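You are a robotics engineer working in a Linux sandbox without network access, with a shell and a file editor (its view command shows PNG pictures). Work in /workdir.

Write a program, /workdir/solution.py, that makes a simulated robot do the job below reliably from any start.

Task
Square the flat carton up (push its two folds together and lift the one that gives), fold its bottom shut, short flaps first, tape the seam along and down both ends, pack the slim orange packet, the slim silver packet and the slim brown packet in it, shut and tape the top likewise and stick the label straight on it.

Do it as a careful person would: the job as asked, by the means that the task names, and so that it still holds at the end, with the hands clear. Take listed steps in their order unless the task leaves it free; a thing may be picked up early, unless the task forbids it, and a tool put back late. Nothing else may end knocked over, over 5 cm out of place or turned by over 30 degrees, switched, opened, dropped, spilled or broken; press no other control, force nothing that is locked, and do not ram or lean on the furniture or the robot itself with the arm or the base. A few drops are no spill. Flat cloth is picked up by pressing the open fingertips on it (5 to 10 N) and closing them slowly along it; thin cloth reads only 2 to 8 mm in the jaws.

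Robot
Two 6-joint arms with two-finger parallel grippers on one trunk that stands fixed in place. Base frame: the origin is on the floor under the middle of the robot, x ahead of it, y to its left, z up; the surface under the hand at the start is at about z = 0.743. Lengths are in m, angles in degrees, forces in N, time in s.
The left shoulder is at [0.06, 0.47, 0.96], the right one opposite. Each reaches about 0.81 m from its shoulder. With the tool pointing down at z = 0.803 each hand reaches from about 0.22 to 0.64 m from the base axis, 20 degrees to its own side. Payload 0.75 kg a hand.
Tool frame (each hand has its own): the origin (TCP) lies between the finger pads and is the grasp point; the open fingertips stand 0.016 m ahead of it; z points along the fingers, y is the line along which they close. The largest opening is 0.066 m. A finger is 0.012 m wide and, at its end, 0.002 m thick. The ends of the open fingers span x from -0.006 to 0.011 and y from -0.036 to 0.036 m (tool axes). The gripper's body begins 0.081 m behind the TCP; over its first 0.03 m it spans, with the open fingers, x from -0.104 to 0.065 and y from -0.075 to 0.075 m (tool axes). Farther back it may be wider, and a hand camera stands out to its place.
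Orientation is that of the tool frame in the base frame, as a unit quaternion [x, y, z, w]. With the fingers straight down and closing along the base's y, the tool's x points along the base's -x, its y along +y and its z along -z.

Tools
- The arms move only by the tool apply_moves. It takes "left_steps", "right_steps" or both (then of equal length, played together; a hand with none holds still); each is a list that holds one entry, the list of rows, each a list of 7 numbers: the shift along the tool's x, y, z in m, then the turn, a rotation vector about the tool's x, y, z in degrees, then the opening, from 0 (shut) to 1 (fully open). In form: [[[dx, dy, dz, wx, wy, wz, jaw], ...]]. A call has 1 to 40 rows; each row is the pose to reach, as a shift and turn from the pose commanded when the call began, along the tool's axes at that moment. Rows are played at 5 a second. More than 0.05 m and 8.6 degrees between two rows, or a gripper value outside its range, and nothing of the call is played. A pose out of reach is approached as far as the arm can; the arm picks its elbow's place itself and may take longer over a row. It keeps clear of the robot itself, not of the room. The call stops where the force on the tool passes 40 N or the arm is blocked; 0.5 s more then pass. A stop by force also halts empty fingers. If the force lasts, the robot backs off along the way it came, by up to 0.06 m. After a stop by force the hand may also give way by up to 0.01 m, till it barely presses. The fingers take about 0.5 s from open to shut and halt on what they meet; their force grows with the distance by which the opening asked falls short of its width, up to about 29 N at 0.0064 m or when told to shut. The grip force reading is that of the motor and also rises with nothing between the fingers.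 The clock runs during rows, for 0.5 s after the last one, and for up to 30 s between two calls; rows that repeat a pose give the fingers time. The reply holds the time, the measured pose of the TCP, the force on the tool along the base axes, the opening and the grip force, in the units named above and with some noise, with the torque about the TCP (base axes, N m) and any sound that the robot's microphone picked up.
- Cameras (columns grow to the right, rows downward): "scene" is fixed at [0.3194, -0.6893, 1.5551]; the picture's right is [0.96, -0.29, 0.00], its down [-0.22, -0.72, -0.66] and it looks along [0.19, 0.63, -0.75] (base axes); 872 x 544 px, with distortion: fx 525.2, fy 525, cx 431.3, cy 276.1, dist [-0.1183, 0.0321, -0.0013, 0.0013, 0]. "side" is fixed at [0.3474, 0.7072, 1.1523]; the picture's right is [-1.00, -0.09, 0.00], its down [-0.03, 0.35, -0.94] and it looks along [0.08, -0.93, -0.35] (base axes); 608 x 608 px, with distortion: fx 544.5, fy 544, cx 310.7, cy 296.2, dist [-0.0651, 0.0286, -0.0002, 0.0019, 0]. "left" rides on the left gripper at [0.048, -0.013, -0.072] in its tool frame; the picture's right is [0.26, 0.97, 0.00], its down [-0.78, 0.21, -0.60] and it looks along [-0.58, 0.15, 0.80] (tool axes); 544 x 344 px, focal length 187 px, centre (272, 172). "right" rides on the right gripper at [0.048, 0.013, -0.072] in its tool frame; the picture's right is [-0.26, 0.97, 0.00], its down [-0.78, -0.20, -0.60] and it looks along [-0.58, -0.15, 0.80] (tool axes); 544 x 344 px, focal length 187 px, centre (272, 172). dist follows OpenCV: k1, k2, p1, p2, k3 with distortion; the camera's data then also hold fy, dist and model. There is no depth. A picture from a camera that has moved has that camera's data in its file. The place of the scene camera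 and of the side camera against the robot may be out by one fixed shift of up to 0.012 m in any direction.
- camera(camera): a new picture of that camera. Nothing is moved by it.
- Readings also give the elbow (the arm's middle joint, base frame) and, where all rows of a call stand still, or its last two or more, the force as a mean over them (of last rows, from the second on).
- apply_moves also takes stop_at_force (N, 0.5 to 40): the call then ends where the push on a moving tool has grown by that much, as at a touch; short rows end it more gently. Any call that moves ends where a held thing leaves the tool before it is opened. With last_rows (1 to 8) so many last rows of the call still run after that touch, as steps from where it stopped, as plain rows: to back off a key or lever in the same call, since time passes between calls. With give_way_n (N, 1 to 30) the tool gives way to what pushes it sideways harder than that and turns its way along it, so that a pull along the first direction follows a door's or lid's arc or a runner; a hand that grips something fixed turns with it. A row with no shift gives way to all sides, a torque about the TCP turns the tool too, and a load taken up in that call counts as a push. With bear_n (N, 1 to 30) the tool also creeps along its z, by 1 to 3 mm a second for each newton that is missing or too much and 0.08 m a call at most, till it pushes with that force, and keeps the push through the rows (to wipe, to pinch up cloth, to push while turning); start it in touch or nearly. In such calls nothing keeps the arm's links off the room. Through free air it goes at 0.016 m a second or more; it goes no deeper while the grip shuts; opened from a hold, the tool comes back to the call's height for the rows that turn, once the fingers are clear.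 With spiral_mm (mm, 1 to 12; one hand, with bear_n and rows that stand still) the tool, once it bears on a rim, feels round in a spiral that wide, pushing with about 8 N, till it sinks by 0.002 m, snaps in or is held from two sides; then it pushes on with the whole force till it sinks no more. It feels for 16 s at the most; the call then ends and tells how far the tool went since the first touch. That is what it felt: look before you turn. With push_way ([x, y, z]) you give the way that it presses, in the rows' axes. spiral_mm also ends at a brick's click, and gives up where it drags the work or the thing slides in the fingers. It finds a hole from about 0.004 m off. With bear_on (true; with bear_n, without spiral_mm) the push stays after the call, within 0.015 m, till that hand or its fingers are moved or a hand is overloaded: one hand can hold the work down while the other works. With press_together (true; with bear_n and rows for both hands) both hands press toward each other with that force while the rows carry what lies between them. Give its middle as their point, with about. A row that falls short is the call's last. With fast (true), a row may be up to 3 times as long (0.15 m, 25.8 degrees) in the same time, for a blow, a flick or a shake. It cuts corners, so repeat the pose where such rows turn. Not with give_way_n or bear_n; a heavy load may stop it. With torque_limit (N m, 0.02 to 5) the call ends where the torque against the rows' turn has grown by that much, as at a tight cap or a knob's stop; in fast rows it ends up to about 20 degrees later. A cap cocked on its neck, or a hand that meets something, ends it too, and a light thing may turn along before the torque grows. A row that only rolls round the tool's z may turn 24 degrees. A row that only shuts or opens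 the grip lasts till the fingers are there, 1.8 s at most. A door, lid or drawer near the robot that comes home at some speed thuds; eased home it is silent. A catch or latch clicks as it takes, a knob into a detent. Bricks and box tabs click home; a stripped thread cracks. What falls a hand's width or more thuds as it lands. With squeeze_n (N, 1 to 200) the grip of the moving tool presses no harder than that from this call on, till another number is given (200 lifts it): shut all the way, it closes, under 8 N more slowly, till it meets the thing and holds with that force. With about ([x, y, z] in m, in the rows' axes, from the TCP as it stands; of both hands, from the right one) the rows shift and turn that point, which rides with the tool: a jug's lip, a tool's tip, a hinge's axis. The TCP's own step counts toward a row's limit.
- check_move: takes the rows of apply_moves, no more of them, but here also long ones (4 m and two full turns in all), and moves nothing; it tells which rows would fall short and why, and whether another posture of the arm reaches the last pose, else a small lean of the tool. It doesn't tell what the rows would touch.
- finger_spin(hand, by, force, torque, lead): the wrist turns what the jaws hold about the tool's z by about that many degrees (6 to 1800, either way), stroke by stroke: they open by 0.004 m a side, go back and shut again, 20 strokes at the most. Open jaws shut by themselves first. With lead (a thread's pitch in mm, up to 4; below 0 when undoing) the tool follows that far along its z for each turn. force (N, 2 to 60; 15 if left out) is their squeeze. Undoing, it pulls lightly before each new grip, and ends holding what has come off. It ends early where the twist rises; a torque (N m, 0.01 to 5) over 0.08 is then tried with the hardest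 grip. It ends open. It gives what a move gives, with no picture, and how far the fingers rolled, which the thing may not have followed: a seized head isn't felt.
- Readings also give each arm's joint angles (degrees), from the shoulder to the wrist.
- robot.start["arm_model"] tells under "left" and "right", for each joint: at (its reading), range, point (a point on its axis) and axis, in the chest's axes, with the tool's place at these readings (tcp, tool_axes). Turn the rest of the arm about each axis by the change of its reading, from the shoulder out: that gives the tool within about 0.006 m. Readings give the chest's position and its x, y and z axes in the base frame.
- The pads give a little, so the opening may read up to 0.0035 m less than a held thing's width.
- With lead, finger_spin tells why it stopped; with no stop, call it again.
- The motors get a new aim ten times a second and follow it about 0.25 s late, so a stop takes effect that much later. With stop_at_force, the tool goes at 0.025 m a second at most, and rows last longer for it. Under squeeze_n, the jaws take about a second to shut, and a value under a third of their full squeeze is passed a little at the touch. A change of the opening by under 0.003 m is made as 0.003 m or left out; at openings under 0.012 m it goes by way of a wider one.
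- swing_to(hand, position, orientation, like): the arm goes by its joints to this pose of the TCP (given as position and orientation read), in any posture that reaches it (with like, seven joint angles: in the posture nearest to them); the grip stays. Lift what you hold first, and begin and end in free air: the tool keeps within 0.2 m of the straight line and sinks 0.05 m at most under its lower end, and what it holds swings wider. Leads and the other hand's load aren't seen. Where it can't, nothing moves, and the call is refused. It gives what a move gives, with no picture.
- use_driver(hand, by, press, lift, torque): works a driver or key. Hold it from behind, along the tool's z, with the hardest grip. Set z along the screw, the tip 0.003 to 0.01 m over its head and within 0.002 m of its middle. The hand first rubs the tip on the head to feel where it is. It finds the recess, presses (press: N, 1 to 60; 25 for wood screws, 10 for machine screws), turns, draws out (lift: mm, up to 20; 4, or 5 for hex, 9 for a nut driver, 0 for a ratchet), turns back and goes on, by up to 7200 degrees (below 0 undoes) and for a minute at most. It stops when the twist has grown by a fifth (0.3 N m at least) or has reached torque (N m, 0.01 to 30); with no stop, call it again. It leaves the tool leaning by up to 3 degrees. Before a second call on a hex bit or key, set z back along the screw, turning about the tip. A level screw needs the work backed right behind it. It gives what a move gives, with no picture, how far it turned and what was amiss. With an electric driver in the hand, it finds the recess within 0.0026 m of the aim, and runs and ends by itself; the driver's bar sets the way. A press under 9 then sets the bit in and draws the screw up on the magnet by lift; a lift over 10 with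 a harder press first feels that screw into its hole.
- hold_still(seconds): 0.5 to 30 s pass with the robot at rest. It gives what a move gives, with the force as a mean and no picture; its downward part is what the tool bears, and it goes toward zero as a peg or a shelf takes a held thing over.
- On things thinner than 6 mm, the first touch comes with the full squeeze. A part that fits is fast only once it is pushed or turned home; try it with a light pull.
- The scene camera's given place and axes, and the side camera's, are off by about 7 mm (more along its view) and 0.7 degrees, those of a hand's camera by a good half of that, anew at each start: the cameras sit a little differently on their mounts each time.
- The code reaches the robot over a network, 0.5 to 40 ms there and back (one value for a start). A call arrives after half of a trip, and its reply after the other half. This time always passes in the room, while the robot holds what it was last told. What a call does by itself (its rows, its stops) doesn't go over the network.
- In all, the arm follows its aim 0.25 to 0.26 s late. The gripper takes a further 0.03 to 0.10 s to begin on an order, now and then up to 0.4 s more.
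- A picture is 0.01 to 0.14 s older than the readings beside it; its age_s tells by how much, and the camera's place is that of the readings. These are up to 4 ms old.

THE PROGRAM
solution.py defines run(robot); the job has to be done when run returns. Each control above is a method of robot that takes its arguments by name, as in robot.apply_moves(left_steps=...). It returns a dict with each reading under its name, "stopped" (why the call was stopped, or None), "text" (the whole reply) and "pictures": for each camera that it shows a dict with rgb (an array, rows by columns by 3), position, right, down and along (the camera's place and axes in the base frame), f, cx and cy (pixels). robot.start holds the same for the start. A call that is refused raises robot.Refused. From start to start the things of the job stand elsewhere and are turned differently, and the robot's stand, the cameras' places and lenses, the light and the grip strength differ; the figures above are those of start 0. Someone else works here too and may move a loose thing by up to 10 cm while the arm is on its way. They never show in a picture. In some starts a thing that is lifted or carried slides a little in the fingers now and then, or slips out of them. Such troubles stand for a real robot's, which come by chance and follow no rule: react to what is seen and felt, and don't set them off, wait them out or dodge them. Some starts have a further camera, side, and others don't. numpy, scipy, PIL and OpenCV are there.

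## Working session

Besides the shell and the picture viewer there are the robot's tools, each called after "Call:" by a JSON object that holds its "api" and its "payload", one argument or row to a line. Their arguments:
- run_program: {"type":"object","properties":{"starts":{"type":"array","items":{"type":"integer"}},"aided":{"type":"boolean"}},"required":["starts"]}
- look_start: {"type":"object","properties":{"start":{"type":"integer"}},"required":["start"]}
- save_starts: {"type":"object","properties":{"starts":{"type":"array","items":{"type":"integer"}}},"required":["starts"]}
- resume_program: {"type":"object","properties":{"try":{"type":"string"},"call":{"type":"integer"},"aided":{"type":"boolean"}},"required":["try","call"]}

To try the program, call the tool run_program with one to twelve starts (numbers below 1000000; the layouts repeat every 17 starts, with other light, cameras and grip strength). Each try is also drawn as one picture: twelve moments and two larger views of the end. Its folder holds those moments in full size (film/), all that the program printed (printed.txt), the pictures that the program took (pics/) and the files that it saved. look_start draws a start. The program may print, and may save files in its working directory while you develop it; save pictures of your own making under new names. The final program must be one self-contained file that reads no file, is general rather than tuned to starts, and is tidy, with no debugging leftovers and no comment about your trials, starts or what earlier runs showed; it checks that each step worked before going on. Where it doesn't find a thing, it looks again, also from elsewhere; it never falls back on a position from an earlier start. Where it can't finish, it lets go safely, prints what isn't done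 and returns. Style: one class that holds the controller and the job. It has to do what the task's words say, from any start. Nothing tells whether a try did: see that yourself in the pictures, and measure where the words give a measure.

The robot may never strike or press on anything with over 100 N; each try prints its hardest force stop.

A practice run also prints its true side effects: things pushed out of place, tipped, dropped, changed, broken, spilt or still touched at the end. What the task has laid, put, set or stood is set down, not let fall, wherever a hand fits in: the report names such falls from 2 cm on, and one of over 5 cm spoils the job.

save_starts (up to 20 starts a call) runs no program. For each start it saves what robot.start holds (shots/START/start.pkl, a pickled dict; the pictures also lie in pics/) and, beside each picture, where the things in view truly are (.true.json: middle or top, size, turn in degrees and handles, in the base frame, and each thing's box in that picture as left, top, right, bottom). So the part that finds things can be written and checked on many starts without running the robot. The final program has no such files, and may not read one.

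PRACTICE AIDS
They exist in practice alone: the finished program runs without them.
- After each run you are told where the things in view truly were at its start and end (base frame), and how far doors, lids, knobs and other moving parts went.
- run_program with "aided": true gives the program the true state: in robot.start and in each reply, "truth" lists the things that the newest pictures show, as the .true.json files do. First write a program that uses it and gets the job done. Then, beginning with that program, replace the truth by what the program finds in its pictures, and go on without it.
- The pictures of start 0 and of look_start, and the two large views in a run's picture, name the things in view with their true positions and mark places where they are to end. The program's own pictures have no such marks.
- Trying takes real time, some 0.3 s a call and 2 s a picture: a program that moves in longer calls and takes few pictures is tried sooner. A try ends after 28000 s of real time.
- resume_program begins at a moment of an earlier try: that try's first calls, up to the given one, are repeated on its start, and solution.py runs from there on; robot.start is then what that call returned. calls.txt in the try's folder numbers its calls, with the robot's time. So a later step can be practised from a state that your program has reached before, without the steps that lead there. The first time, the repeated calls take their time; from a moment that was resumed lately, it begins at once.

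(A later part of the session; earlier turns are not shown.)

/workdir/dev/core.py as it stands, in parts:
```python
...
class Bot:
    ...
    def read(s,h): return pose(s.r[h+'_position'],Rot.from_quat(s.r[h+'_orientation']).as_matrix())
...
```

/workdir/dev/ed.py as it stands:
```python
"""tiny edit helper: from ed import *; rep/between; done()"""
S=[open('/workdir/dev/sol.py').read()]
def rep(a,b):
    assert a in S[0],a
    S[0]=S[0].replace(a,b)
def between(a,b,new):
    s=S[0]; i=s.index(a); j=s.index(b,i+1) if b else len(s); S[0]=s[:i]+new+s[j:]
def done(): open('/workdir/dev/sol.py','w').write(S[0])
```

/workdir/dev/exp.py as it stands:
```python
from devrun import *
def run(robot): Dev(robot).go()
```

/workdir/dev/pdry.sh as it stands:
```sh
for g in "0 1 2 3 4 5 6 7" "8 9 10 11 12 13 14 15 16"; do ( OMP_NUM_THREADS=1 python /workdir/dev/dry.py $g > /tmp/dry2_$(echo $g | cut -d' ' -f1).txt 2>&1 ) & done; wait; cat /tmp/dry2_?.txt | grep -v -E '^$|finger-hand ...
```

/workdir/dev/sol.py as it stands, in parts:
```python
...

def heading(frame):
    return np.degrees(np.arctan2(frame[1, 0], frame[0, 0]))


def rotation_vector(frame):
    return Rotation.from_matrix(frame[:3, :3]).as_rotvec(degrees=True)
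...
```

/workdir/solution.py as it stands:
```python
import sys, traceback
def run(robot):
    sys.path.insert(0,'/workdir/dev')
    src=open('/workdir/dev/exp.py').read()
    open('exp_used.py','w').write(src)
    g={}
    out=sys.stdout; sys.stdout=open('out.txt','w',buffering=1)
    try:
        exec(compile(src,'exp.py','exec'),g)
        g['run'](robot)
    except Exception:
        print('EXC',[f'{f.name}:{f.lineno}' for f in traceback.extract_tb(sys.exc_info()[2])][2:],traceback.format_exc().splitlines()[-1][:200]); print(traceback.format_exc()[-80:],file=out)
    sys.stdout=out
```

```bash
cd /workdir/dev; sed -n 1250,1581p sol.py
```

```text
            self.push["right"] = (3 + up) * Z + ahead * self.box[:3, 0]
            self.move(speed=0.08, about=at(inverse(self.hold), ROLLER), right=[self.gun_at(x, z, pitch)] * 3)

    def tape_seam(self, pitch):
        """Run one strip up the far wall, along the seam and down the near wall, and cut it."""
        low = pitch["right"]
        self.travel(right=shift(-0.03, -0.17, 0.02) @ self.gun_at(0.17, 0, 80))
        self.move(right=shift(y=-0.09) @ self.gun_at(0.17, 0, 80))
        self.roll((0.16, -0.045, 80, 0, 0))
        self.measure_hold()
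        self.roll((0.135, -0.045, 80, 0, 0), (0.113, -0.045, 80, -6, 0), (0.115, -0.008, 80, -6, 0),
                  (0.128, -0.002, 80, 0, 0), (0.13, 0.018, 80, 0, 1), (0.112, 0.02, 80, 0, 0))
        self.measure_hold()
        self.roll((0.115, 0.014, 80, 0, -6), (0.06, 0.014, 80, 0, -6))
        self.push["left"] = 0 * Z
        self.move(left=[self.seam_tip("left", 0.035, 0.02, 0, 35, 1)] * 4)
        self.jaw["left"] = 0.0
        self.move(left=self.seam_tip("left", 0.065, 0.02, 32, 22))
        self.push["left"] = -10 * Z
        self.move(left=[self.seam_tip("left", 0.065, 0.002, 32, 22)] * 4)
        self.roll((-0.1, 0.014, 50, 0, -7), (-0.12, 0.014, 45, 0, -7), (-0.13, 0.016, 30, 0, 0),
                  (-0.143, 0.01, low + 3, 0, 0))
        self.measure_hold()
        self.roll((-0.142, -0.006, low, 0, 0), (-0.133, -0.006, low, 4, 0),
                  *((-0.127, z, low, 7, 0) for z in (-0.006, -0.02, -0.04)))
        self.roll(*((-0.118, -0.025, tilt, 7, 0) for tilt in (32, 42, 52)), (-0.23, -0.02, 50, 0, 0))
        self.travel(right=shift(0, -0.16, 0.08) @ self.goal("right"))

    def tape_marks(self, top, views, contrast):
        """For points up the near wall, along the seam and down the far wall: whether a view shows tape there."""
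        depths = np.arange(-0.03, -0.002, 0.006)
        marks = []
        for points, normal in ((block((-HALF_LENGTH,), (0,), depths), -X),
                               (block(np.linspace(-0.114, 0.114, 39), (0,), (0.002,)), Z),
                               (block((HALF_LENGTH,), (0,), depths[::-1]), X)):
            marks.append(np.zeros(len(points), bool))
            for view, side in itertools.product(views, (-Y, Y)):
                eye, rows = self.eye(view), at(top, [points + 0.01 * side, points + 0.042 * side])
                on, beside = sample(view["tint"], project(view, eye, rows)).sum(axis=2)
                facing = unit(at(inverse(top), eye[:3, 3]) - points) @ normal > 0.2
                marks[-1] |= facing & (beside > 0.4) & (on > beside + contrast)
        return np.hstack(marks)

    def is_taped(self):
        """Look at the seam from its sides and from beyond both its ends; gives whether the tape has no gap."""
        self.view_box()
        views, top = self.look(*HANDS, "scene"), self.top()
        for hand, side in SIDE.items():
            views += self.look_from(hand, at(top, (-side * 0.195, side * 0.11, 0.08)), at(top, (-side * 0.1, 0, -0.02)))
        marks = self.tape_marks(top, views + self.look("scene"), 0.08)
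        return np.all(marks[:-1] | marks[1:])

    # ------------------------------------------------------------ the packets

    def find_packet(self, colour, views, reach, yaws):
        """Find a packet on the table, within reach of where it is thought to be; gives how far off that was."""
        feeder, half = self.obstacles["feeder"]
        self.overlook(at(feeder, block(*zip(-half, half))), views, colour)
        known = self.packet
        self.packet, score = self.pinpoint([(PACKET, colour)], known, views, reach, yaws)
        self.require(score * np.sqrt(len(views)) > 0.33, f"the {colour} packet isn't in sight")
        return gap(known, self.packet)[0]

    def pack(self, colour, side, option):
        """Take a packet by its sides and lay it lengthwise in the box, a little to one side of the middle."""
        off_centre, spin, lean = option["left"]
        held = turn(Z, spin) @ shift(-off_centre)

        def grasp(frame, up, lean=lean):
            return tip_at(frame, (0, 0, 0.008 + up), aim((sin(lean), 0, -cos(lean)), -X))

        self.jaw["left"] = 1.0
        self.obstacles["box"] = (self.box, np.array([HALF_LENGTH, HALF_WIDTH, RIM]) + 0.015)
        self.travel(left=grasp(self.packet @ held, 0.2))
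        self.move(left=grasp(self.packet @ held @ shift(-0.04), 0.1, 8))
        self.require(self.room or self.find_packet(colour, self.look("left"), 0.1, range(-16, 17, 8)) < 0.025,
                     f"the {colour} packet was moved")
        packet = self.packet @ held
        self.move(left=grasp(packet, 0.025))
        self.settle("left")
        self.move(speed=0.025, wary=True, left=grasp(packet, 0))
        self.grip("left", 0, 9)
        self.require(0.04 < self.width("left") < 0.06, f"the fingers missed the {colour} packet")
        self.lift("left", grasp(packet, 0.1), shift(min(0.0, 0.45 - packet[0, 3])) @ grasp(packet, 0.21))
        self.travel(speed=0.12, left=grasp(self.floor() @ shift(-0.1, 0.2), 0.245))
        del self.obstacles["box"]
        self.move(left=grasp(self.floor() @ shift(-0.065), 0.24))
        self.find_box()
        bed = self.floor()
        self.move(left=[grasp(bed @ shift(-0.03), 0.18), grasp(bed @ shift(-0.013), 0.13)])
        self.move(speed=0.025, wary=True, left=[grasp(bed, 0.09), grasp(bed @ shift(y=0.005 * side), 0.035)])
        self.settle("left")
        self.move(speed=0.025, left=grasp(bed @ shift(y=0.005 * side), 0.009))
        self.require(self.width("left") > 0.04, f"the {colour} packet slipped from the fingers")
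        self.grip("left", 0.058)
        self.move(left=[grasp(bed, 0.09), grasp(bed @ shift(-0.05), 0.2)])

    def rake(self, lean):
        """Draw a packet toward the robot with the open fingers, clear of the label feeder."""
        packet = self.packet @ turn(Z, 90)
        packet = packet @ turn(Z, 180 * (packet[0, 0] < 0))

        def tool(x, z):
            return tip_at(packet, (x, 0, z), aim((sin(lean["left"]), 0, -cos(lean["left"])), X))

        self.jaw["left"] = 1.0
        self.travel(left=tool(-0.02, 0.13))
        self.move(speed=0.06, left=[tool(0.03, 0.04), tool(0.042, 0.025), tool(0.042, 0.006), tool(-0.035, 0.006)])
        self.move(left=[tool(-0.025, 0.03), tool(-0.04, 0.13)])

    def sweep(self, way, grip):
        """Slide the box sideways and back, to push off a packet that lies too near it for the hand."""
        self.lead_by_flap([self.box, *self.to_spot(self.box @ shift(y=way))], self.find_box, grip)

    def floor(self):
        return self.box @ shift(z=0.0075 - TAPED)

    def find_packed(self, colour):
        """Look into the box; gives whether the packet is in it."""
        self.view_box()
        views = self.look_from("right", at(self.box, (-0.01, -0.02, 0.17)), self.floor()[:3, 3])
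        self.packet, score = self.pinpoint([(PACKET, "orange")], self.floor(), views, 0.066, range(-90, 90, 9))
        if colour != "orange":
            shade = "pale" if colour == "silver" else colour
            self.overlook(at(self.packet, PACKET), views, shade)
            self.packet, score = self.pinpoint([(PACKET, shade)], self.floor(), views, 0.066, range(-90, 90, 9))
        return score > 0.38

    def shove(self, side, spin):
        """Push the packet in the middle of the box squarely against a long wall, to make room for the next."""
        along, across, _ = at(inverse(self.box), self.packet[:3, 3])
        behind = np.clip(side * across - 0.032, -0.07, 0)

        def tool(x, y, z=0.012):
            tip, body = (along + x, side * y, z), np.array([0.022 * cos(spin["right"]), 0, z + 0.115])
            return tip_at(self.floor(), tip, aim(tip - body, cos(spin["right"]) * X))

        self.jaw["right"] = 0.0
        self.travel(right=tool(0, behind, 0.22))
        self.move(right=tool(0, behind, 0.04))
        self.settle("right")
        self.move(speed=0.05, right=[tool(0, behind), tool(0, 0.018), tool(0, -0.005)])
        for x, depth in ((0.04, 0.024), (-0.04, 0.03), (0.04, 0.03)):
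            self.move(speed=0.06, right=[tool(x, y) for y in (-0.005, depth, depth, -0.005)])
        self.move(right=[tool(0, 0, 0.04), tool(0, 0, 0.22)])

    # ------------------------------------------------------------ the label

    def find_label(self, views, reach):
        """Find the label on its feeder, within reach of where it is thought to be; gives how far off that was."""
        known = self.label
        frame, score = self.pinpoint([(LABEL, "white")], pose(known[:3, 3]), views, reach, range(-60, 61, 8))
        self.require(score > 0.3, "the label isn't in sight")
        self.label = frame
        self.obstacles["feeder"] = (frame @ shift(0.015, 0, -LABEL_HEIGHT / 2), np.array([0.072, 0.06, 0.04]))
        return gap(known, frame)[0]

    def is_labelled(self):
        """Step back and see whether the label lies straight on the box."""
        self.view_box()
        label, score = self.pinpoint([(LABEL, "pale")], self.box @ LABEL_PLACE, self.look(*HANDS, "scene"), 0.04,
                                     range(-30, 31, 6))
        return score > 0.3 and gap(label, self.box)[1] < 8

    def dab(self, frame, x, y):
        """Press the shut right fingertips on a point."""
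        def tool(z):
            return tip_at(frame, (x, y, z), turn(X, 25) @ aim(-Z, -Y))

        self.push["right"] = 0 * Z
        self.move(right=[shift(z=0.02) @ self.goal("right")] * 2)
        self.travel(right=tool(0.03))
        self.move(speed=0.06, right=tool(0))
        self.press(right=-5 * Z)

    def stick_label(self, grip):
        """Peel the label off the feeder by its free end, lay it lengthwise on a top flap and press it down.

        A grip is the hand's angle to the label's length, and its tilt.
        """
        (skew, tilt), place = grip["left"], self.box @ LABEL_PLACE

        def pinch(frame, x, z, more=0):
            return tip_at(frame, (x, 0, z), turn(Y, tilt + more) @ turn(Z, skew) @ aim(X, -Y))

        self.jaw = {"left": 0.45, "right": 0.0}
        self.travel(left=pinch(self.label, -0.09, 0.07, 15))
        self.require(self.room or self.find_label(self.look("left", "scene"), 0.1) < 0.015, "the label was moved")
        self.move(left=pinch(self.label, -0.075, 0))
        self.move(speed=0.05, left=pinch(self.label, -0.04, 0))
        self.grip("left", 0)
        self.move(speed=0.05, left=[pinch(self.label, -0.04, z, -5) for z in (0.015, 0.14)])
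        self.travel(left=pinch(place, -0.027, 0.1, -5))
        self.move(speed=0.05, left=[pinch(place, *stage) for stage in
                                    ((-0.027, 0.048, -5), (-0.032, 0.035, -4), (-0.037, 0.02, -2), (-0.04, 0.006, 2))])
        self.dab(place, 0.03, 0)
        self.jaw["left"] = 0.2
        self.move(left=[pinch(place, -0.04, 0.012, 2)] * 2)
        self.move(speed=0.05, left=pinch(place, -0.09, 0.015, 2))
        self.move(left=pinch(place, -0.17, 0.07, 10))
        for x, y in ((0, 0), (-0.025, 0), (-0.047, 0.024), (-0.047, -0.024), (0.047, -0.024), (0.047, 0.024)):
            self.dab(place, x, y)

    # ------------------------------------------------------------ the job

    def get_bearings(self):
        self.survey()
        self.gun_ready = pose((0.45, -0.47, self.table + GUN_HEIGHT), turn(Z, 55))
        self.label = shift(0.55, 0.25, self.table + LABEL_HEIGHT)

    def find_feeder(self):
        self.find_label(self.view_table("left"), 0.26)

    def open_carton(self):
        if self.tries and self.check_lying() > 15:
            return
        self.require(abs(at(inverse(self.flat), self.spot[:3, 3])[1]) < RIM + 0.03,
                     "no part of the table is known to be within reach of both arms")
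        if min(self.rehearse(step, LEANS)[1] for step in (self.open_up, self.square_up)) < 0.1:
            self.perform(self.centre_flat, (10, 20, 30, 40))
            self.check_lying()
        self.perform(self.open_up, LEANS)
        self.require(self.check_lying() > 15, "the carton stays flat")

    def square_carton(self):
        if self.tries:
            self.open_carton()
        self.perform(self.square_up, LEANS)
        self.require(self.check_lying() > 78, "the carton isn't square")

    def stand_carton(self):
        if not (self.tries and self.stands()):
            self.perform(self.stand_up, FLAP_GRIPS)
            self.require(self.stands(), "the carton doesn't stand")

    def seal(self):
        """Shut the upper flaps, short ones first, and tape the seam."""
        if self.tries and not self.flaps_up and self.is_taped():
            return
        self.bring_gun(self.gun_ready)
        self.ready_box()
        if self.tries and self.flaps_up == 4:
            self.spread_long_flaps()
            self.ready_box()
        if self.flaps_up:
            self.perform(self.fold_short_flaps, (0, 5, 10, -5, 15))
            self.ready_box()
        self.perform(self.fold_long_flaps, (0, 10, -10, 20))
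        self.view_box(["right"])
        self.take_gun()
        self.perform(self.tape_seam, (12, 16, 20, 24))
        self.set_down("right")
        self.press(left=0 * Z)
        self.require(self.is_taped(), "the tape has a gap")

    def return_gun(self):
        self.rise(0.3)
        self.bring_gun(self.gun_home)

    def right_box(self):
        if self.bottom_up():
            self.perform(self.turn_over, SIDE_GRIPS)
            self.require(not self.bottom_up(), "the box is still upside down")

    def pack_packet(self, colour, side):
        if self.tries and self.find_packed(colour):
            return
        for _ in range(4):
            self.ready_box()
            self.packet = shift(0.42, 0.22, self.table)
            self.find_packet(colour, self.view_table("left"), 0.26, range(-90, 90, 9))
            room = self.rehearse(self.pack, PACKET_GRIPS, colour, side)[1]
            across = at(inverse(self.box), self.packet[:3, 3])[1]
            if room < 0 and across < 0.18:
                self.perform(self.sweep, FLAP_GRIPS, min(0.2 - across, 0.09))
            elif room <= 0.5 and gap(self.packet, self.label)[0] < 0.18 or room < -0.2 and self.packet[0, 3] > 0.4:
                self.perform(self.rake, (25, 35, 15))
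            else:
                break
        self.perform(self.pack, PACKET_GRIPS, colour, side)
        self.require(self.find_packed(colour), f"the {colour} packet isn't in the box")

    def make_room(self, colour, side):
        self.require(not self.tries or self.find_packed(colour), f"the {colour} packet isn't in sight")
        self.perform(self.shove, (0, 180), side)
        self.require(self.find_packed(colour) and side * at(inverse(self.box), self.packet[:3, 3])[1] > 0.048,
                     f"the {colour} packet doesn't lie along the wall")

    def label_box(self):
        if not self.is_labelled():
            self.find_feeder()
            self.perform(self.stick_label, LABEL_GRIPS)
            self.require(self.is_labelled(), "the label isn't straight on the box")

    def steps(self):
        return [("find the carton", self.get_bearings), ("find the label", self.find_feeder),
                ("open the carton", self.open_carton), ("square it up", self.square_carton),
                ("stand it up", self.stand_carton), ("shut and tape the bottom", self.seal),
                ("put the tape gun back", self.return_gun), ("turn the box over", self.right_box),
                ("pack the orange packet", self.pack_packet, "orange", 1),
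                ("push it aside", self.make_room, "orange", 1),
                ("pack the silver packet", self.pack_packet, "silver", -1),
                ("push it aside", self.make_room, "silver", -1),
                ("pack the brown packet", self.pack_packet, "brown", 0),
                ("shut and tape the top", self.seal), ("put the tape gun back", self.return_gun),
                ("stick the label on", self.label_box)]

    def succeeds(self, name, step, *arguments):
        try:
            step(*arguments)
        except (RuntimeError, self.robot.Refused) as trouble:
            print(f"Couldn't {name}: {trouble}")
            return False
        return True

    def achieve(self, *step):
        """Try a step, and again after each mishap; gives whether it was done in the end."""
        for self.tries in range(5):
            if self.succeeds(*step):
                return True
            any(self.succeeds("draw back", self.recover) for _ in range(3))
        return False

    def work(self):
        steps = self.steps()
        while steps and self.achieve(*steps[0]):
            steps.pop(0)
        print("Not done: " + "; ".join(step[0] for step in steps) if steps else "The parcel is finished.")


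def run(robot):
    CartonPacker(robot).work()
```

```bash
cd /workdir/dev; awk 'length>120' sol.py | wc -l; ./py - <<'E' 2>/dev/null || true
E
cat > unused.py <<'E'
import ast,re
src=open('/workdir/dev/sol.py').read()
t=ast.parse(src)
names=set()
for n in ast.walk(t):
    if isinstance(n,ast.FunctionDef): names.add(n.name)
for n in t.body:
    if isinstance(n,ast.Assign):
        for x in ast.walk(n.targets[0]):
            if isinstance(x,ast.Name): names.add(x.id)
for n in sorted(names):
    if len(re.findall(r'\b'+n+r'\b',src))<2: print('unused',n)
E
./py unused.py; python3 -m pyflakes sol.py 2>&1 | head; sh pdry.sh 2>&1 | tail -20; cp sol.py /workdir/solution.py
```

```text
0
unused __init__
unused heading
unused run
python3.13: No module named pyflakes
0 | ok | 972 | pack orange 1 [(0.03, 0, 28), (0, 0, 20)] l@1328 obst room 0.0 1.0 | pack orange 1 [(0.03, 0, 28), (0, 0, 20)] l@1328 obst room 0.0 1.0 |rake
1 | ok | 961; 2 | ok | 944; 3 | ok | 988 |rake
4 | ok | 956; 5 | ok | 937; 6 | ok | 951 |rake
7 | ok | 978; 
open_carton r finger-gun 1471 - 4:2 6:0
open_up r finger-gun 880 - 4:2 6:2
open_carton l finger-packet 1471 - 7:1
open_up l finger-packet 880 - 7:1
square_carton l finger-packet 1477 - 7:1
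8 | ok | 952; 9 | ok | 957 | pack brown 0 [(0.03, 170, 28), (0, 0, 20)] l@1330 obst room 0.2 1.0
10 | ok | 953; 11 | ok | 955 |rake
12 | ok | 928; 13 | ok | 927; 14 | no part of the table is known to be within reach of both arms['achieve:1568', 'open_carton:1466', 'require:438'] | 124; 15 | ok | 966; 16 | ok | 946 | stick_label [(-20, 20), (0, 20)] l@1448 obst room 0.3 1.0
open_carton r finger-gun 1471 - 9:-8 13:-11
open_up r finger-gun 880 - 9:-6 13:-8
label_box l rail-plate 1541 - 16:4
```

```bash
cd /workdir/dev; grep -ln "heading" *.py | grep -v "^sol"; grep -n "heading" devrun.py dry.py | head; head -20 devrun.py
```

```text
devrun.py
gs.py
gs2.py
pd3.py
pd5.py
pk2.py
t1.py
tp.py
tt.py
devrun.py:59:        s.best=-1; d=CartonPacker.find_box(s); B=s.true_box(); print('  box',s.n,'moved %.0f'%(d*1000),'err',f0((s.box-B)[:2,3]*1000),'%.1f'%(heading(s.box)-heading(B)),'score %.2f'%s.best,'at',f0(s.box[:2,3],3),round(heading(s.box))); return d
devrun.py:64:        return t and f"err {f0((F[:3,3]-t['centre']+[0,0,.0017])*1000)} {heading(F)-t['yaw']:.1f}"
devrun.py:75:        if s.fake and not s.room: t=s.T['red tape gun']; t['centre'][:2]=at(goal,(.058,.018,0))[:2]; t['yaw']=heading(goal)
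devrun.py:78:        s.best=-1; s.support=0; d=CartonPacker.find_gun(s,*a); E=inverse(s.true_gun())@s.gun; print('  gun',s.n,'moved %.0f'%(d*1000),'err',f0(E[:2,3]*1000),'%.1f'%heading(E),'score',f0(s.scores[-len(a[-1]):],2),s.support,'tilt',s.T['red tape gun']['tilt']); return d
devrun.py:100:        E=inverse(G)@s.packet; print('  packet',c,s.n,'err',f0(E[:2,3]*1000),'%.0f'%((heading(E)+90)%180-90),'score %.2f'%s.best)
devrun.py:110:        d=CartonPacker.find_label(s,views,reach); E=inverse(G)@s.label; print('  label',s.n,'err',f0(E[:2,3]*1000),'%.1f'%heading(E),'score %.2f'%s.best); return d
devrun.py:122:        print('  inbox',s.n,c,'score %.2f'%(0 if s.fake else s.scores[-1]),'seen',f0(at(inverse(s.box),s.packet[:3,3])[:2]*1000),'true',f0(at(B,np.add(t['centre'],s.offset))*1000),'%.0f'%((t['yaw']-heading(s.box)+90)%180-90)); return r
devrun.py:125:        r=CartonPacker.is_labelled(s); t=s.T['label']; print('  labelled',s.n,r,'score %.2f'%s.scores[-1],'true',f0(at(inverse(s.true_box()),np.add(t['centre'],s.offset))*1000),'%.0f'%((t['yaw']-heading(s.true_box()))%180-90)); return r
"""dev wrapper round sol.CartonPacker: logging, truth comparison, checkpoints"""
import sys,os,re,pickle,time,traceback,types; sys.path.insert(0,'/workdir/dev')
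import numpy as np
src=open('/workdir/dev/sol.py').read(); sol=types.ModuleType('sol'); exec(compile(src,'/workdir/dev/sol.py','exec'),sol.__dict__); globals().update({k:v for k,v in sol.__dict__.items() if k[0]!='_' and k!='run'})
np.set_printoptions(precision=3,suppress=True,linewidth=200,legacy='1.25')
f0=lambda a,k=0:','.join('%.*f'%(k,x) for x in a)
class Dev(CartonPacker):
    def __init__(s,robot,state=None):
        CartonPacker.__init__(s,robot); s.n=0; s.T={}
        if state: s.__dict__.update(pickle.load(open('/workdir/runs/%s/state_%d.pkl'%state,'rb')))
        s.fake=robot.__class__.__name__=='Fake'; s.note(robot.start); globals()['logf']=open('log.txt','w',buffering=1); open('sol_used.py','w').write(src)
    def note(s,r):
        for t in r.get('truth') or []: s.T[t['name']]=t
    def save(s,tag=''):
        pickle.dump({k:v for k,v in s.__dict__.items() if k not in('robot','reading','logf','fake') and not callable(v)},open(f'state_{s.n}.pkl','wb')); print('CK',s.n,tag,'t',s.reading['time_s'],s.ang())
    def ang(s):
        T=s.T
        if 'flat carton' not in T: return ''
        g=lambda n:'%.0f'%T['flat carton '+n]['now'] if 'flat carton '+n in T else '?'; t=T['flat carton']
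        return f"c {f0(t['centre'],3)} y{t['yaw']:.0f} t{t['tilt']} w{g('left wall')} "+' '.join(e[0]+','.join(g(f'{n} {e} flap') for n in('left','right','front','back')) for e in('bottom','top'))
```

```bash
cd /workdir/dev; cat > e1.py <<'E'
from ed import *
rep('''def heading(frame):
    return np.degrees(np.arctan2(frame[1, 0], frame[0, 0]))


''','')
done()
s=open('devrun.py').read()
s=s.replace("f0=lambda","heading=lambda F:np.degrees(np.arctan2(F[1,0],F[0,0]))\nf0=lambda",1)
open('devrun.py','w').write(s)
E
./py e1.py; ./py dry.py 0 | tail -3; cp sol.py /workdir/solution.py; cp sol.py sol_087.py
```

```text
0 | ok | 972 | pack orange 1 [(0.03, 0, 28), (0, 0, 20)] l@1324 obst room 0.0 1.0 | pack orange 1 [(0.03, 0, 28), (0, 0, 20)] l@1324 obst room 0.0 1.0 | pack brown 0 [(0.015, 0, 28), (0, 0, 20)] l@1326 obst room -1.5 1.0
```

Call:
{"api": "run_program", "payload": {
  "starts": [52,53,54,55,56,57,58,59,60,61]
}}

```text
start 52: the program ran to its end; ended at 1236 s after 757 calls; force stops 0; side effects: none; picture: runs/087_start52/film.png
truly, at the start (base frame, m): flat carton middle [0.483, -0.062, 0.738], turned -71.0 degrees; slim orange packet middle [0.343, 0.146, 0.748], turned -77.0 degrees; flat carton inside top [0.441, -0.076, 0.825], turned -71.0 degrees; slim silver packet middle [0.423, 0.22, 0.748], turned -80.0 degrees; slim brown packet middle [0.505, 0.226, 0.748], turned -79.0 degrees; label middle [0.613, 0.261, 0.812], turned -101.0 degrees; flat carton left bottom flap middle [0.386, -0.058, 0.745], turned to 0.0 degrees (shut 90.0, open 0.0); flat carton front bottom flap middle [0.394, -0.092, 0.738], turned to 0.0 degrees (shut 90.0, open 0.0); flat carton left wall middle [0.471, -0.028, 0.745], turned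 to 2.0 degrees (shut 90.0, open 0.0); flat carton back bottom flap middle [0.449, -0.253, 0.748], turned to 0.0 degrees (shut 90.0, open 0.0); flat carton left top flap middle [0.557, 0.001, 0.745], turned to 0.0 degrees (shut 90.0, open 0.0); flat carton front top flap middle [0.572, -0.031, 0.738], turned to 0.0 degrees (shut 90.0, open 0.0); flat carton back wall middle [0.538, -0.222, 0.748], turned to 178.0 degrees (shut 90.0, open 0.0); label feeder middle [0.639, 0.257, 0.774], turned -101.0 degrees; flat carton right bottom flap middle [0.464, -0.285, 0.741], turned to -0.0 degrees (shut 90.0, open 0.0); flat carton right wall middle [0.549, -0.256, 0.741], turned to 2.0 degrees (shut 90.0, open 0.0)
truly, at the end (base frame, m): flat carton middle [0.459, 0.001, 0.789], turned -25.0 degrees; slim orange packet middle [0.406, -0.007, 0.755], turned -25.0 degrees; flat carton inside top [0.422, -0.078, 0.744], turned -25.0 degrees; slim silver packet middle [0.405, -0.134, 0.755], turned -24.0 degrees; slim brown packet middle [0.425, -0.079, 0.755], turned -25.0 degrees; label middle [0.385, -0.105, 0.841], turned -114.0 degrees; flat carton back wall middle [0.387, -0.157, 0.789], turned to 90.4 degrees (shut 90.0, open 0.0); flat carton back top flap middle [0.405, -0.118, 0.839], turned to 90.2 degrees (shut 90.0, open 0.0); flat carton left top flap middle [0.351, -0.045, 0.836], turned to 89.9 degrees (shut 90.0, open 0.0); flat carton front top flap middle [0.441, -0.039, 0.839], turned to 90.2 degrees (shut 90.0, open 0.0); flat carton left wall middle [0.312, -0.027, 0.789], turned to 89.6 degrees (shut 90.0, open 0.0); flat carton right top flap middle [0.494, -0.112, 0.836], turned to 89.9 degrees (shut 90.0, open 0.0); flat carton back bottom flap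 middle [0.405, -0.118, 0.738], turned to 90.0 degrees (shut 90.0, open 0.0); flat carton left bottom flap middle [0.351, -0.045, 0.742], turned to 89.7 degrees (shut 90.0, open 0.0); flat carton right wall middle [0.533, -0.13, 0.789], turned to 89.6 degrees (shut 90.0, open 0.0); flat carton front bottom flap middle [0.441, -0.039, 0.738], turned to 90.0 degrees (shut 90.0, open 0.0)
truly, parts that move: flat carton left bottom flap turns from 90 (shut) to 0 (open) degrees: 0 at the start, 0 to 154.2 on the way, 89.7 at the end; flat carton front bottom flap turns from 90 (shut) to 0 (open) degrees: 0 at the start, 0 to 90.5 on the way, 90 at the end; flat carton left wall turns from 90 (shut) to 0 (open) degrees: 2 at the start, 2 to 135 on the way, 89.6 at the end; flat carton back bottom flap turns from 90 (shut) to 0 (open) degrees: 0 at the start, -1.5 to 90.5 on the way, 90 at the end; flat carton left top flap turns from 90 (shut) to 0 (open) degrees: 0 at the start, 0 to 142.6 on the way, 89.9 at the end; flat carton front top flap turns from 90 (shut) to 0 (open) degrees: 0 at the start, -1.3 to 90.3 on the way, 90.2 at the end; flat carton back wall turns from 90 (shut) to 0 (open) degrees: 178 at the start, 45 to 178 on the way, 90.4 at the end; flat carton right bottom flap turns from 90 (shut) to 0 (open) degrees: -0 at the start, -0.3 to 149.1 on the way, 89.9 at the end
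The parcel is finished.

start 53: the program ran to its end; ended at 1219 s after 754 calls; force stops 0; side effects: none; picture: runs/087_start53/film.png
truly, at the start (base frame, m): flat carton middle [0.431, -0.128, 0.734], turned -68.0 degrees; slim orange packet middle [0.387, 0.084, 0.744], turned -22.0 degrees; flat carton inside top [0.39, -0.145, 0.821], turned -68.0 degrees; slim silver packet middle [0.397, 0.247, 0.744], turned 84.0 degrees; slim brown packet middle [0.539, 0.132, 0.744], turned 74.0 degrees; label middle [0.677, 0.175, 0.807], turned -118.0 degrees; flat carton left bottom flap middle [0.335, -0.13, 0.741], turned to 0.0 degrees (shut 90.0, open 0.0); flat carton front bottom flap middle [0.344, -0.164, 0.734], turned to 0.0 degrees (shut 90.0, open 0.0); flat carton left wall middle [0.418, -0.096, 0.741], turned to 2.0 degrees (shut 90.0, open 0.0); flat carton back bottom flap middle [0.409, -0.321, 0.744], turned to 0.0 degrees (shut 90.0, open 0.0); flat carton left top flap middle [0.501, -0.062, 0.741], turned to 0.0 degrees (shut 90.0, open 0.0); flat carton front top flap middle [0.518, -0.093, 0.734], turned to 0.0 degrees (shut 90.0, open 0.0); flat carton back wall middle [0.496, -0.285, 0.744], turned to 178.0 degrees (shut 90.0, open 0.0); flat carton right bottom flap middle [0.426, -0.352, 0.737], turned to -0.0 degrees (shut 90.0, open 0.0); flat carton right wall middle [0.509, -0.318, 0.737], turned to 2.0 degrees (shut 90.0, open 0.0); flat carton back top flap middle [0.583, -0.25, 0.744], turned to 0.0 degrees (shut 90.0, open 0.0)
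truly, at the end (base frame, m): flat carton middle [0.455, -0.004, 0.785], turned -23.0 degrees; slim orange packet middle [0.472, -0.044, 0.751], turned -23.0 degrees; flat carton inside top [0.421, -0.084, 0.74], turned -23.0 degrees; slim silver packet middle [0.398, -0.136, 0.751], turned -23.0 degrees; slim brown packet middle [0.424, -0.085, 0.751], turned 156.0 degrees; label middle [0.383, -0.109, 0.837], turned -113.0 degrees; flat carton back wall middle [0.386, -0.163, 0.785], turned to 89.9 degrees (shut 90.0, open 0.0); flat carton back top flap middle [0.403, -0.124, 0.835], turned to 90.2 degrees (shut 90.0, open 0.0); flat carton left top flap middle [0.348, -0.053, 0.831], turned to 90.3 degrees (shut 90.0, open 0.0); flat carton front top flap middle [0.438, -0.044, 0.835], turned to 90.2 degrees (shut 90.0, open 0.0); flat carton left wall middle [0.309, -0.035, 0.785], turned to 90.1 degrees (shut 90.0, open 0.0); flat carton right top flap middle [0.493, -0.115, 0.831], turned to 90.0 degrees (shut 90.0, open 0.0); flat carton back bottom flap middle [0.403, -0.124, 0.734], turned to 90.0 degrees (shut 90.0, open 0.0); flat carton left bottom flap middle [0.348, -0.053, 0.738], turned to 89.7 degrees (shut 90.0, open 0.0); flat carton right wall middle [0.532, -0.132, 0.785], turned to 90.1 degrees (shut 90.0, open 0.0); flat carton front bottom flap middle [0.438, -0.044, 0.734], turned to 90.0 degrees (shut 90.0, open 0.0)
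truly, parts that move: flat carton left bottom flap turns from 90 (shut) to 0 (open) degrees: 0 at the start, 0 to 151.6 on the way, 89.7 at the end; flat carton front bottom flap turns from 90 (shut) to 0 (open) degrees: 0 at the start, 0 to 90.4 on the way, 90 at the end; flat carton left wall turns from 90 (shut) to 0 (open) degrees: 2 at the start, 2 to 135 on the way, 90.1 at the end; flat carton back bottom flap turns from 90 (shut) to 0 (open) degrees: 0 at the start, -1.2 to 90.4 on the way, 90 at the end; flat carton left top flap turns from 90 (shut) to 0 (open) degrees: 0 at the start, 0 to 148.9 on the way, 90.3 at the end; flat carton front top flap turns from 90 (shut) to 0 (open) degrees: 0 at the start, -0.7 to 90.3 on the way, 90.2 at the end; flat carton back wall turns from 90 (shut) to 0 (open) degrees: 178 at the start, 45 to 178 on the way, 89.9 at the end; flat carton right bottom flap turns from 90 (shut) to 0 (open) degrees: -0 at the start, -0 to 149.1 on the way, 89.7 at the end
The parcel is finished.

start 54: the program ran to its end; ended at 1195 s after 784 calls; force stops 0; side effects: none; picture: runs/087_start54/film.png
truly, at the start (base frame, m): flat carton middle [0.449, -0.103, 0.741], turned -105.0 degrees; slim orange packet middle [0.306, 0.143, 0.75], turned -88.0 degrees; flat carton inside top [0.406, -0.091, 0.827], turned -105.0 degrees; slim silver packet middle [0.39, 0.204, 0.75], turned -87.0 degrees; slim brown packet middle [0.5, 0.156, 0.75], turned -91.0 degrees; label middle [0.591, 0.145, 0.814], turned -94.0 degrees; flat carton left bottom flap middle [0.371, -0.045, 0.748], turned to 0.0 degrees (shut 90.0, open 0.0); flat carton front bottom flap middle [0.358, -0.078, 0.741], turned to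 0.0 degrees (shut 90.0, open 0.0); flat carton left wall middle [0.458, -0.069, 0.748], turned to 2.0 degrees (shut 90.0, open 0.0); flat carton back bottom flap middle [0.314, -0.242, 0.75], turned to 0.0 degrees (shut 90.0, open 0.0); flat carton back wall middle [0.404, -0.267, 0.75], turned to 178.0 degrees (shut 90.0, open 0.0); flat carton right bottom flap middle [0.308, -0.277, 0.744], turned to -0.0 degrees (shut 90.0, open 0.0); flat carton left top flap middle [0.545, -0.093, 0.748], turned to 0.0 degrees (shut 90.0, open 0.0); flat carton front top flap middle [0.54, -0.128, 0.741], turned to 0.0 degrees (shut 90.0, open 0.0); flat carton back top flap middle [0.495, -0.292, 0.75], turned to 0.0 degrees (shut 90.0, open 0.0); label feeder middle [0.617, 0.143, 0.776], turned -94.0 degrees
truly, at the end (base frame, m): flat carton middle [0.455, -0.004, 0.791], turned -27.0 degrees; slim orange packet middle [0.454, -0.036, 0.758], turned -26.0 degrees; flat carton inside top [0.416, -0.082, 0.747], turned -27.0 degrees; slim silver packet middle [0.4, -0.138, 0.758], turned -26.0 degrees; slim brown packet middle [0.427, -0.086, 0.758], turned -27.0 degrees; label middle [0.38, -0.107, 0.844], turned -117.0 degrees; flat carton back top flap middle [0.4, -0.123, 0.842], turned to 90.2 degrees (shut 90.0, open 0.0); flat carton back wall middle [0.381, -0.161, 0.791], turned to 91.6 degrees (shut 90.0, open 0.0); flat carton left top flap middle [0.348, -0.047, 0.837], turned to 91.3 degrees (shut 90.0, open 0.0); flat carton front top flap middle [0.435, -0.043, 0.842], turned to 90.2 degrees (shut 90.0, open 0.0); flat carton left wall middle [0.309, -0.028, 0.791], turned to 88.4 degrees (shut 90.0, open 0.0); flat carton right top flap middle [0.488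, -0.119, 0.838], turned to 90.0 degrees (shut 90.0, open 0.0); flat carton back bottom flap middle [0.4, -0.123, 0.741], turned to 90.0 degrees (shut 90.0, open 0.0); flat carton right wall middle [0.527, -0.137, 0.791], turned to 88.4 degrees (shut 90.0, open 0.0); flat carton left bottom flap middle [0.348, -0.047, 0.744], turned to 89.7 degrees (shut 90.0, open 0.0); red tape gun middle [0.516, -0.505, 0.768], turned -3.0 degrees
truly, parts that move: flat carton left bottom flap turns from 90 (shut) to 0 (open) degrees: 0 at the start, 0 to 148.6 on the way, 89.7 at the end; flat carton front bottom flap turns from 90 (shut) to 0 (open) degrees: 0 at the start, 0 to 90.3 on the way, 90 at the end; flat carton left wall turns from 90 (shut) to 0 (open) degrees: 2 at the start, 2 to 135 on the way, 88.4 at the end; flat carton back bottom flap turns from 90 (shut) to 0 (open) degrees: 0 at the start, -0.3 to 90.3 on the way, 90 at the end; flat carton back wall turns from 90 (shut) to 0 (open) degrees: 178 at the start, 45 to 178 on the way, 91.6 at the end; flat carton right bottom flap turns from 90 (shut) to 0 (open) degrees: -0 at the start, -0 to 149.5 on the way, 89.7 at the end; flat carton left top flap turns from 90 (shut) to 0 (open) degrees: 0 at the start, 0 to 150.5 on the way, 91.3 at the end; flat carton front top flap turns from 90 (shut) to 0 (open) degrees: 0 at the start, -0.2 to 90.3 on the way, 90.2 at the end
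Couldn't open the carton: the carton stays flat
The parcel is finished.

start 55: the program ran to its end; ended at 1181 s after 739 calls; force stops 0; side effects: none; picture: runs/087_start55/film.png
truly, at the start (base frame, m): flat carton middle [0.454, -0.016, 0.746], turned -66.0 degrees; slim orange packet middle [0.348, 0.196, 0.756], turned -87.0 degrees; flat carton inside top [0.413, -0.035, 0.833], turned -66.0 degrees; slim silver packet middle [0.43, 0.217, 0.756], turned -98.0 degrees; slim brown packet middle [0.553, 0.296, 0.756], turned 82.0 degrees; label middle [0.658, 0.256, 0.82], turned -78.0 degrees; flat carton left bottom flap middle [0.357, -0.021, 0.753], turned to 0.0 degrees (shut 90.0, open 0.0); flat carton front bottom flap middle [0.368, -0.055, 0.746], turned to 0.0 degrees (shut 90.0, open 0.0); flat carton left wall middle [0.439, 0.016, 0.753], turned to 2.0 degrees (shut 90.0, open 0.0); flat carton back bottom flap middle [0.438, -0.21, 0.756], turned to 0.0 degrees (shut 90.0, open 0.0); flat carton left top flap middle [0.521, 0.052, 0.753], turned to 0.0 degrees (shut 90.0, open 0.0); flat carton front top flap middle [0.539, 0.022, 0.746], turned to 0.0 degrees (shut 90.0, open 0.0); flat carton back wall middle [0.523, -0.171, 0.756], turned to 178.0 degrees (shut 90.0, open 0.0); flat carton right bottom flap middle [0.456, -0.24, 0.749], turned to -0.0 degrees (shut 90.0, open 0.0); flat carton right wall middle [0.538, -0.204, 0.749], turned to 2.0 degrees (shut 90.0, open 0.0); flat carton back top flap middle [0.609, -0.133, 0.756], turned to 0.0 degrees (shut 90.0, open 0.0)
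truly, at the end (base frame, m): flat carton middle [0.463, -0.012, 0.797], turned -26.0 degrees; slim orange packet middle [0.456, -0.042, 0.763], turned -25.0 degrees; flat carton inside top [0.425, -0.091, 0.752], turned -26.0 degrees; slim silver packet middle [0.407, -0.145, 0.763], turned 154.0 degrees; slim brown packet middle [0.444, -0.102, 0.763], turned 154.0 degrees; label middle [0.392, -0.113, 0.849], turned -114.0 degrees; flat carton back wall middle [0.389, -0.17, 0.797], turned to 90.9 degrees (shut 90.0, open 0.0); flat carton back top flap middle [0.408, -0.131, 0.847], turned to 90.2 degrees (shut 90.0, open 0.0); flat carton left top flap middle [0.355, -0.056, 0.843], turned to 90.5 degrees (shut 90.0, open 0.0); flat carton front top flap middle [0.444, -0.051, 0.847], turned to 90.2 degrees (shut 90.0, open 0.0); flat carton left wall middle [0.316, -0.038, 0.797], turned to 89.1 degrees (shut 90.0, open 0.0); flat carton right top flap middle [0.497, -0.126, 0.844], turned to 90.0 degrees (shut 90.0, open 0.0); red tape gun middle [0.569, -0.409, 0.774], turned 7.0 degrees; flat carton back bottom flap middle [0.408, -0.131, 0.746], turned to 90.0 degrees (shut 90.0, open 0.0); flat carton right wall middle [0.536, -0.144, 0.797], turned to 89.1 degrees (shut 90.0, open 0.0); flat carton left bottom flap middle [0.355, -0.056, 0.75], turned to 89.7 degrees (shut 90.0, open 0.0)
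truly, parts that move: flat carton left bottom flap turns from 90 (shut) to 0 (open) degrees: 0 at the start, 0 to 147.9 on the way, 89.7 at the end; flat carton front bottom flap turns from 90 (shut) to 0 (open) degrees: 0 at the start, 0 to 90.3 on the way, 90 at the end; flat carton left wall turns from 90 (shut) to 0 (open) degrees: 2 at the start, 2 to 135 on the way, 89.1 at the end; flat carton back bottom flap turns from 90 (shut) to 0 (open) degrees: 0 at the start, -0.8 to 90.3 on the way, 90 at the end; flat carton left top flap turns from 90 (shut) to 0 (open) degrees: 0 at the start, 0 to 149.2 on the way, 90.5 at the end; flat carton front top flap turns from 90 (shut) to 0 (open) degrees: 0 at the start, -1.2 to 90.3 on the way, 90.2 at the end; flat carton back wall turns from 90 (shut) to 0 (open) degrees: 178 at the start, 45 to 178 on the way, 90.9 at the end; flat carton right bottom flap turns from 90 (shut) to 0 (open) degrees: -0 at the start, -0 to 148.8 on the way, 89.7 at the end
The parcel is finished.

start 56: the program ran to its end; ended at 913 s after 535 calls; force stops 0; side effects: none; picture: runs/087_start56/film.png
truly, at the start (base frame, m): flat carton middle [0.457, -0.124, 0.747], turned -85.0 degrees; slim orange packet middle [0.35, 0.216, 0.757], turned -79.0 degrees; flat carton inside top [0.413, -0.128, 0.834], turned -85.0 degrees; slim silver packet middle [0.438, 0.185, 0.757], turned -96.0 degrees; slim brown packet middle [0.529, 0.214, 0.757], turned -84.0 degrees; label middle [0.615, 0.118, 0.821], turned -95.0 degrees; flat carton left bottom flap middle [0.365, -0.097, 0.754], turned to 0.0 degrees (shut 90.0, open 0.0); flat carton front bottom flap middle [0.364, -0.132, 0.747], turned to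 0.0 degrees (shut 90.0, open 0.0); flat carton left wall middle [0.454, -0.089, 0.754], turned to 2.0 degrees (shut 90.0, open 0.0); label feeder middle [0.64, 0.116, 0.783], turned -95.0 degrees; flat carton back bottom flap middle [0.378, -0.301, 0.757], turned to 0.0 degrees (shut 90.0, open 0.0); flat carton left top flap middle [0.544, -0.082, 0.754], turned to 0.0 degrees (shut 90.0, open 0.0); flat carton front top flap middle [0.551, -0.117, 0.747], turned to 0.0 degrees (shut 90.0, open 0.0); flat carton back wall middle [0.471, -0.294, 0.757], turned to 178.0 degrees (shut 90.0, open 0.0); flat carton right bottom flap middle [0.384, -0.336, 0.75], turned to -0.0 degrees (shut 90.0, open 0.0); flat carton right wall middle [0.474, -0.329, 0.75], turned to 2.0 degrees (shut 90.0, open 0.0)
truly, at the end (base frame, m): flat carton middle [0.45, 0.013, 0.882], turned 139.0 degrees; slim orange packet middle [0.35, 0.216, 0.757], turned -79.0 degrees; flat carton inside top [0.393, -0.053, 0.927], turned 139.0 degrees; slim brown packet middle [0.529, 0.214, 0.757], turned -84.0 degrees; label middle [0.615, 0.118, 0.821], turned -95.0 degrees; red tape gun middle [0.478, -0.417, 0.775], turned 53.0 degrees; flat carton right bottom flap middle [0.33, -0.001, 0.929], turned to 90.1 degrees (shut 90.0, open 0.0); flat carton front bottom flap middle [0.427, -0.014, 0.958], turned to 53.4 degrees (shut 90.0, open 0.0); block holder middle [0.427, -0.759, 0.756], turned -4.0 degrees; flat carton left wall middle [0.483, -0.13, 0.882], turned to 87.7 degrees (shut 90.0, open 0.0); flat carton back bottom flap middle [0.355, -0.088, 0.958], turned to 53.4 degrees (shut 90.0, open 0.0); flat carton right top flap middle [0.298, 0.028, 0.792], turned to -0.0 degrees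 (shut 90.0, open 0.0); flat carton left top flap middle [0.483, -0.13, 0.792], turned to 0.0 degrees (shut 90.0, open 0.0); flat carton left bottom flap middle [0.452, -0.101, 0.927], turned to 92.6 degrees (shut 90.0, open 0.0); flat carton back wall middle [0.332, -0.115, 0.882], turned to 92.3 degrees (shut 90.0, open 0.0); flat carton back top flap middle [0.333, -0.114, 0.788], turned to 1.9 degrees (shut 90.0, open 0.0)
truly, parts that move: flat carton left bottom flap turns from 90 (shut) to 0 (open) degrees: 0 at the start, 0 to 152.7 on the way, 92.6 at the end; flat carton front bottom flap turns from 90 (shut) to 0 (open) degrees: 0 at the start, 0 to 90.3 on the way, 53.4 at the end; flat carton left wall turns from 90 (shut) to 0 (open) degrees: 2 at the start, 2 to 135 on the way, 87.7 at the end; flat carton back bottom flap turns from 90 (shut) to 0 (open) degrees: 0 at the start, -0.1 to 90.3 on the way, 53.4 at the end; flat carton left top flap turns from 90 (shut) to 0 (open) degrees: 0 at the start, 0 to 0 on the way, 0 at the end; flat carton front top flap turns from 90 (shut) to 0 (open) degrees: 0 at the start, -0.2 to 12.3 on the way, 2.4 at the end; flat carton back wall turns from 90 (shut) to 0 (open) degrees: 178 at the start, 45 to 178 on the way, 92.3 at the end; flat carton right bottom flap turns from 90 (shut) to 0 (open) degrees: -0 at the start, -0 to 148.4 on the way, 90.1 at the end
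Couldn't shut and tape the bottom: the right hand can't get there
Couldn't shut and tape the bottom: the work is out of reach
Couldn't shut and tape the bottom: stopped in row 7 (right hand): the held thing left the tool; the commanded pose is now the measured one
Couldn't shut and tape the bottom: the work is out of reach
Couldn't shut and tape the bottom: the work is out of reach
Not done: shut and tape the bottom; put the tape gun back; turn the box over; pack the orange packet; push it aside; pack the silver packet; push it aside; pack the brown packet; shut and tape the top; put the tape gun back; stick the label on

start 57: the program ran to its end; ended at 1357 s after 832 calls; force stops 0; side effects: none; picture: runs/087_start57/film.png
truly, at the start (base frame, m): flat carton middle [0.47, -0.105, 0.749], turned -90.0 degrees; slim orange packet middle [0.357, 0.173, 0.759], turned -91.0 degrees; flat carton inside top [0.425, -0.104, 0.836], turned -90.0 degrees; slim silver packet middle [0.441, 0.169, 0.759], turned -93.0 degrees; slim brown packet middle [0.526, 0.165, 0.759], turned -95.0 degrees; label middle [0.617, 0.176, 0.823], turned -93.0 degrees; flat carton left bottom flap middle [0.38, -0.069, 0.756], turned to 0.0 degrees (shut 90.0, open 0.0); flat carton front bottom flap middle [0.376, -0.104, 0.749], turned to 0.0 degrees (shut 90.0, open 0.0); label feeder middle [0.643, 0.175, 0.785], turned -93.0 degrees; flat carton left wall middle [0.47, -0.069, 0.756], turned to 2.0 degrees (shut 90.0, open 0.0); flat carton back bottom flap middle [0.376, -0.274, 0.759], turned to 0.0 degrees (shut 90.0, open 0.0); flat carton right bottom flap middle [0.379, -0.309, 0.752], turned to -0.0 degrees (shut 90.0, open 0.0); flat carton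 back wall middle [0.469, -0.274, 0.759], turned to 178.0 degrees (shut 90.0, open 0.0); flat carton left top flap middle [0.56, -0.07, 0.756], turned to 0.0 degrees (shut 90.0, open 0.0); flat carton front top flap middle [0.564, -0.105, 0.749], turned to 0.0 degrees (shut 90.0, open 0.0); flat carton right wall middle [0.469, -0.31, 0.752], turned to 2.0 degrees (shut 90.0, open 0.0)
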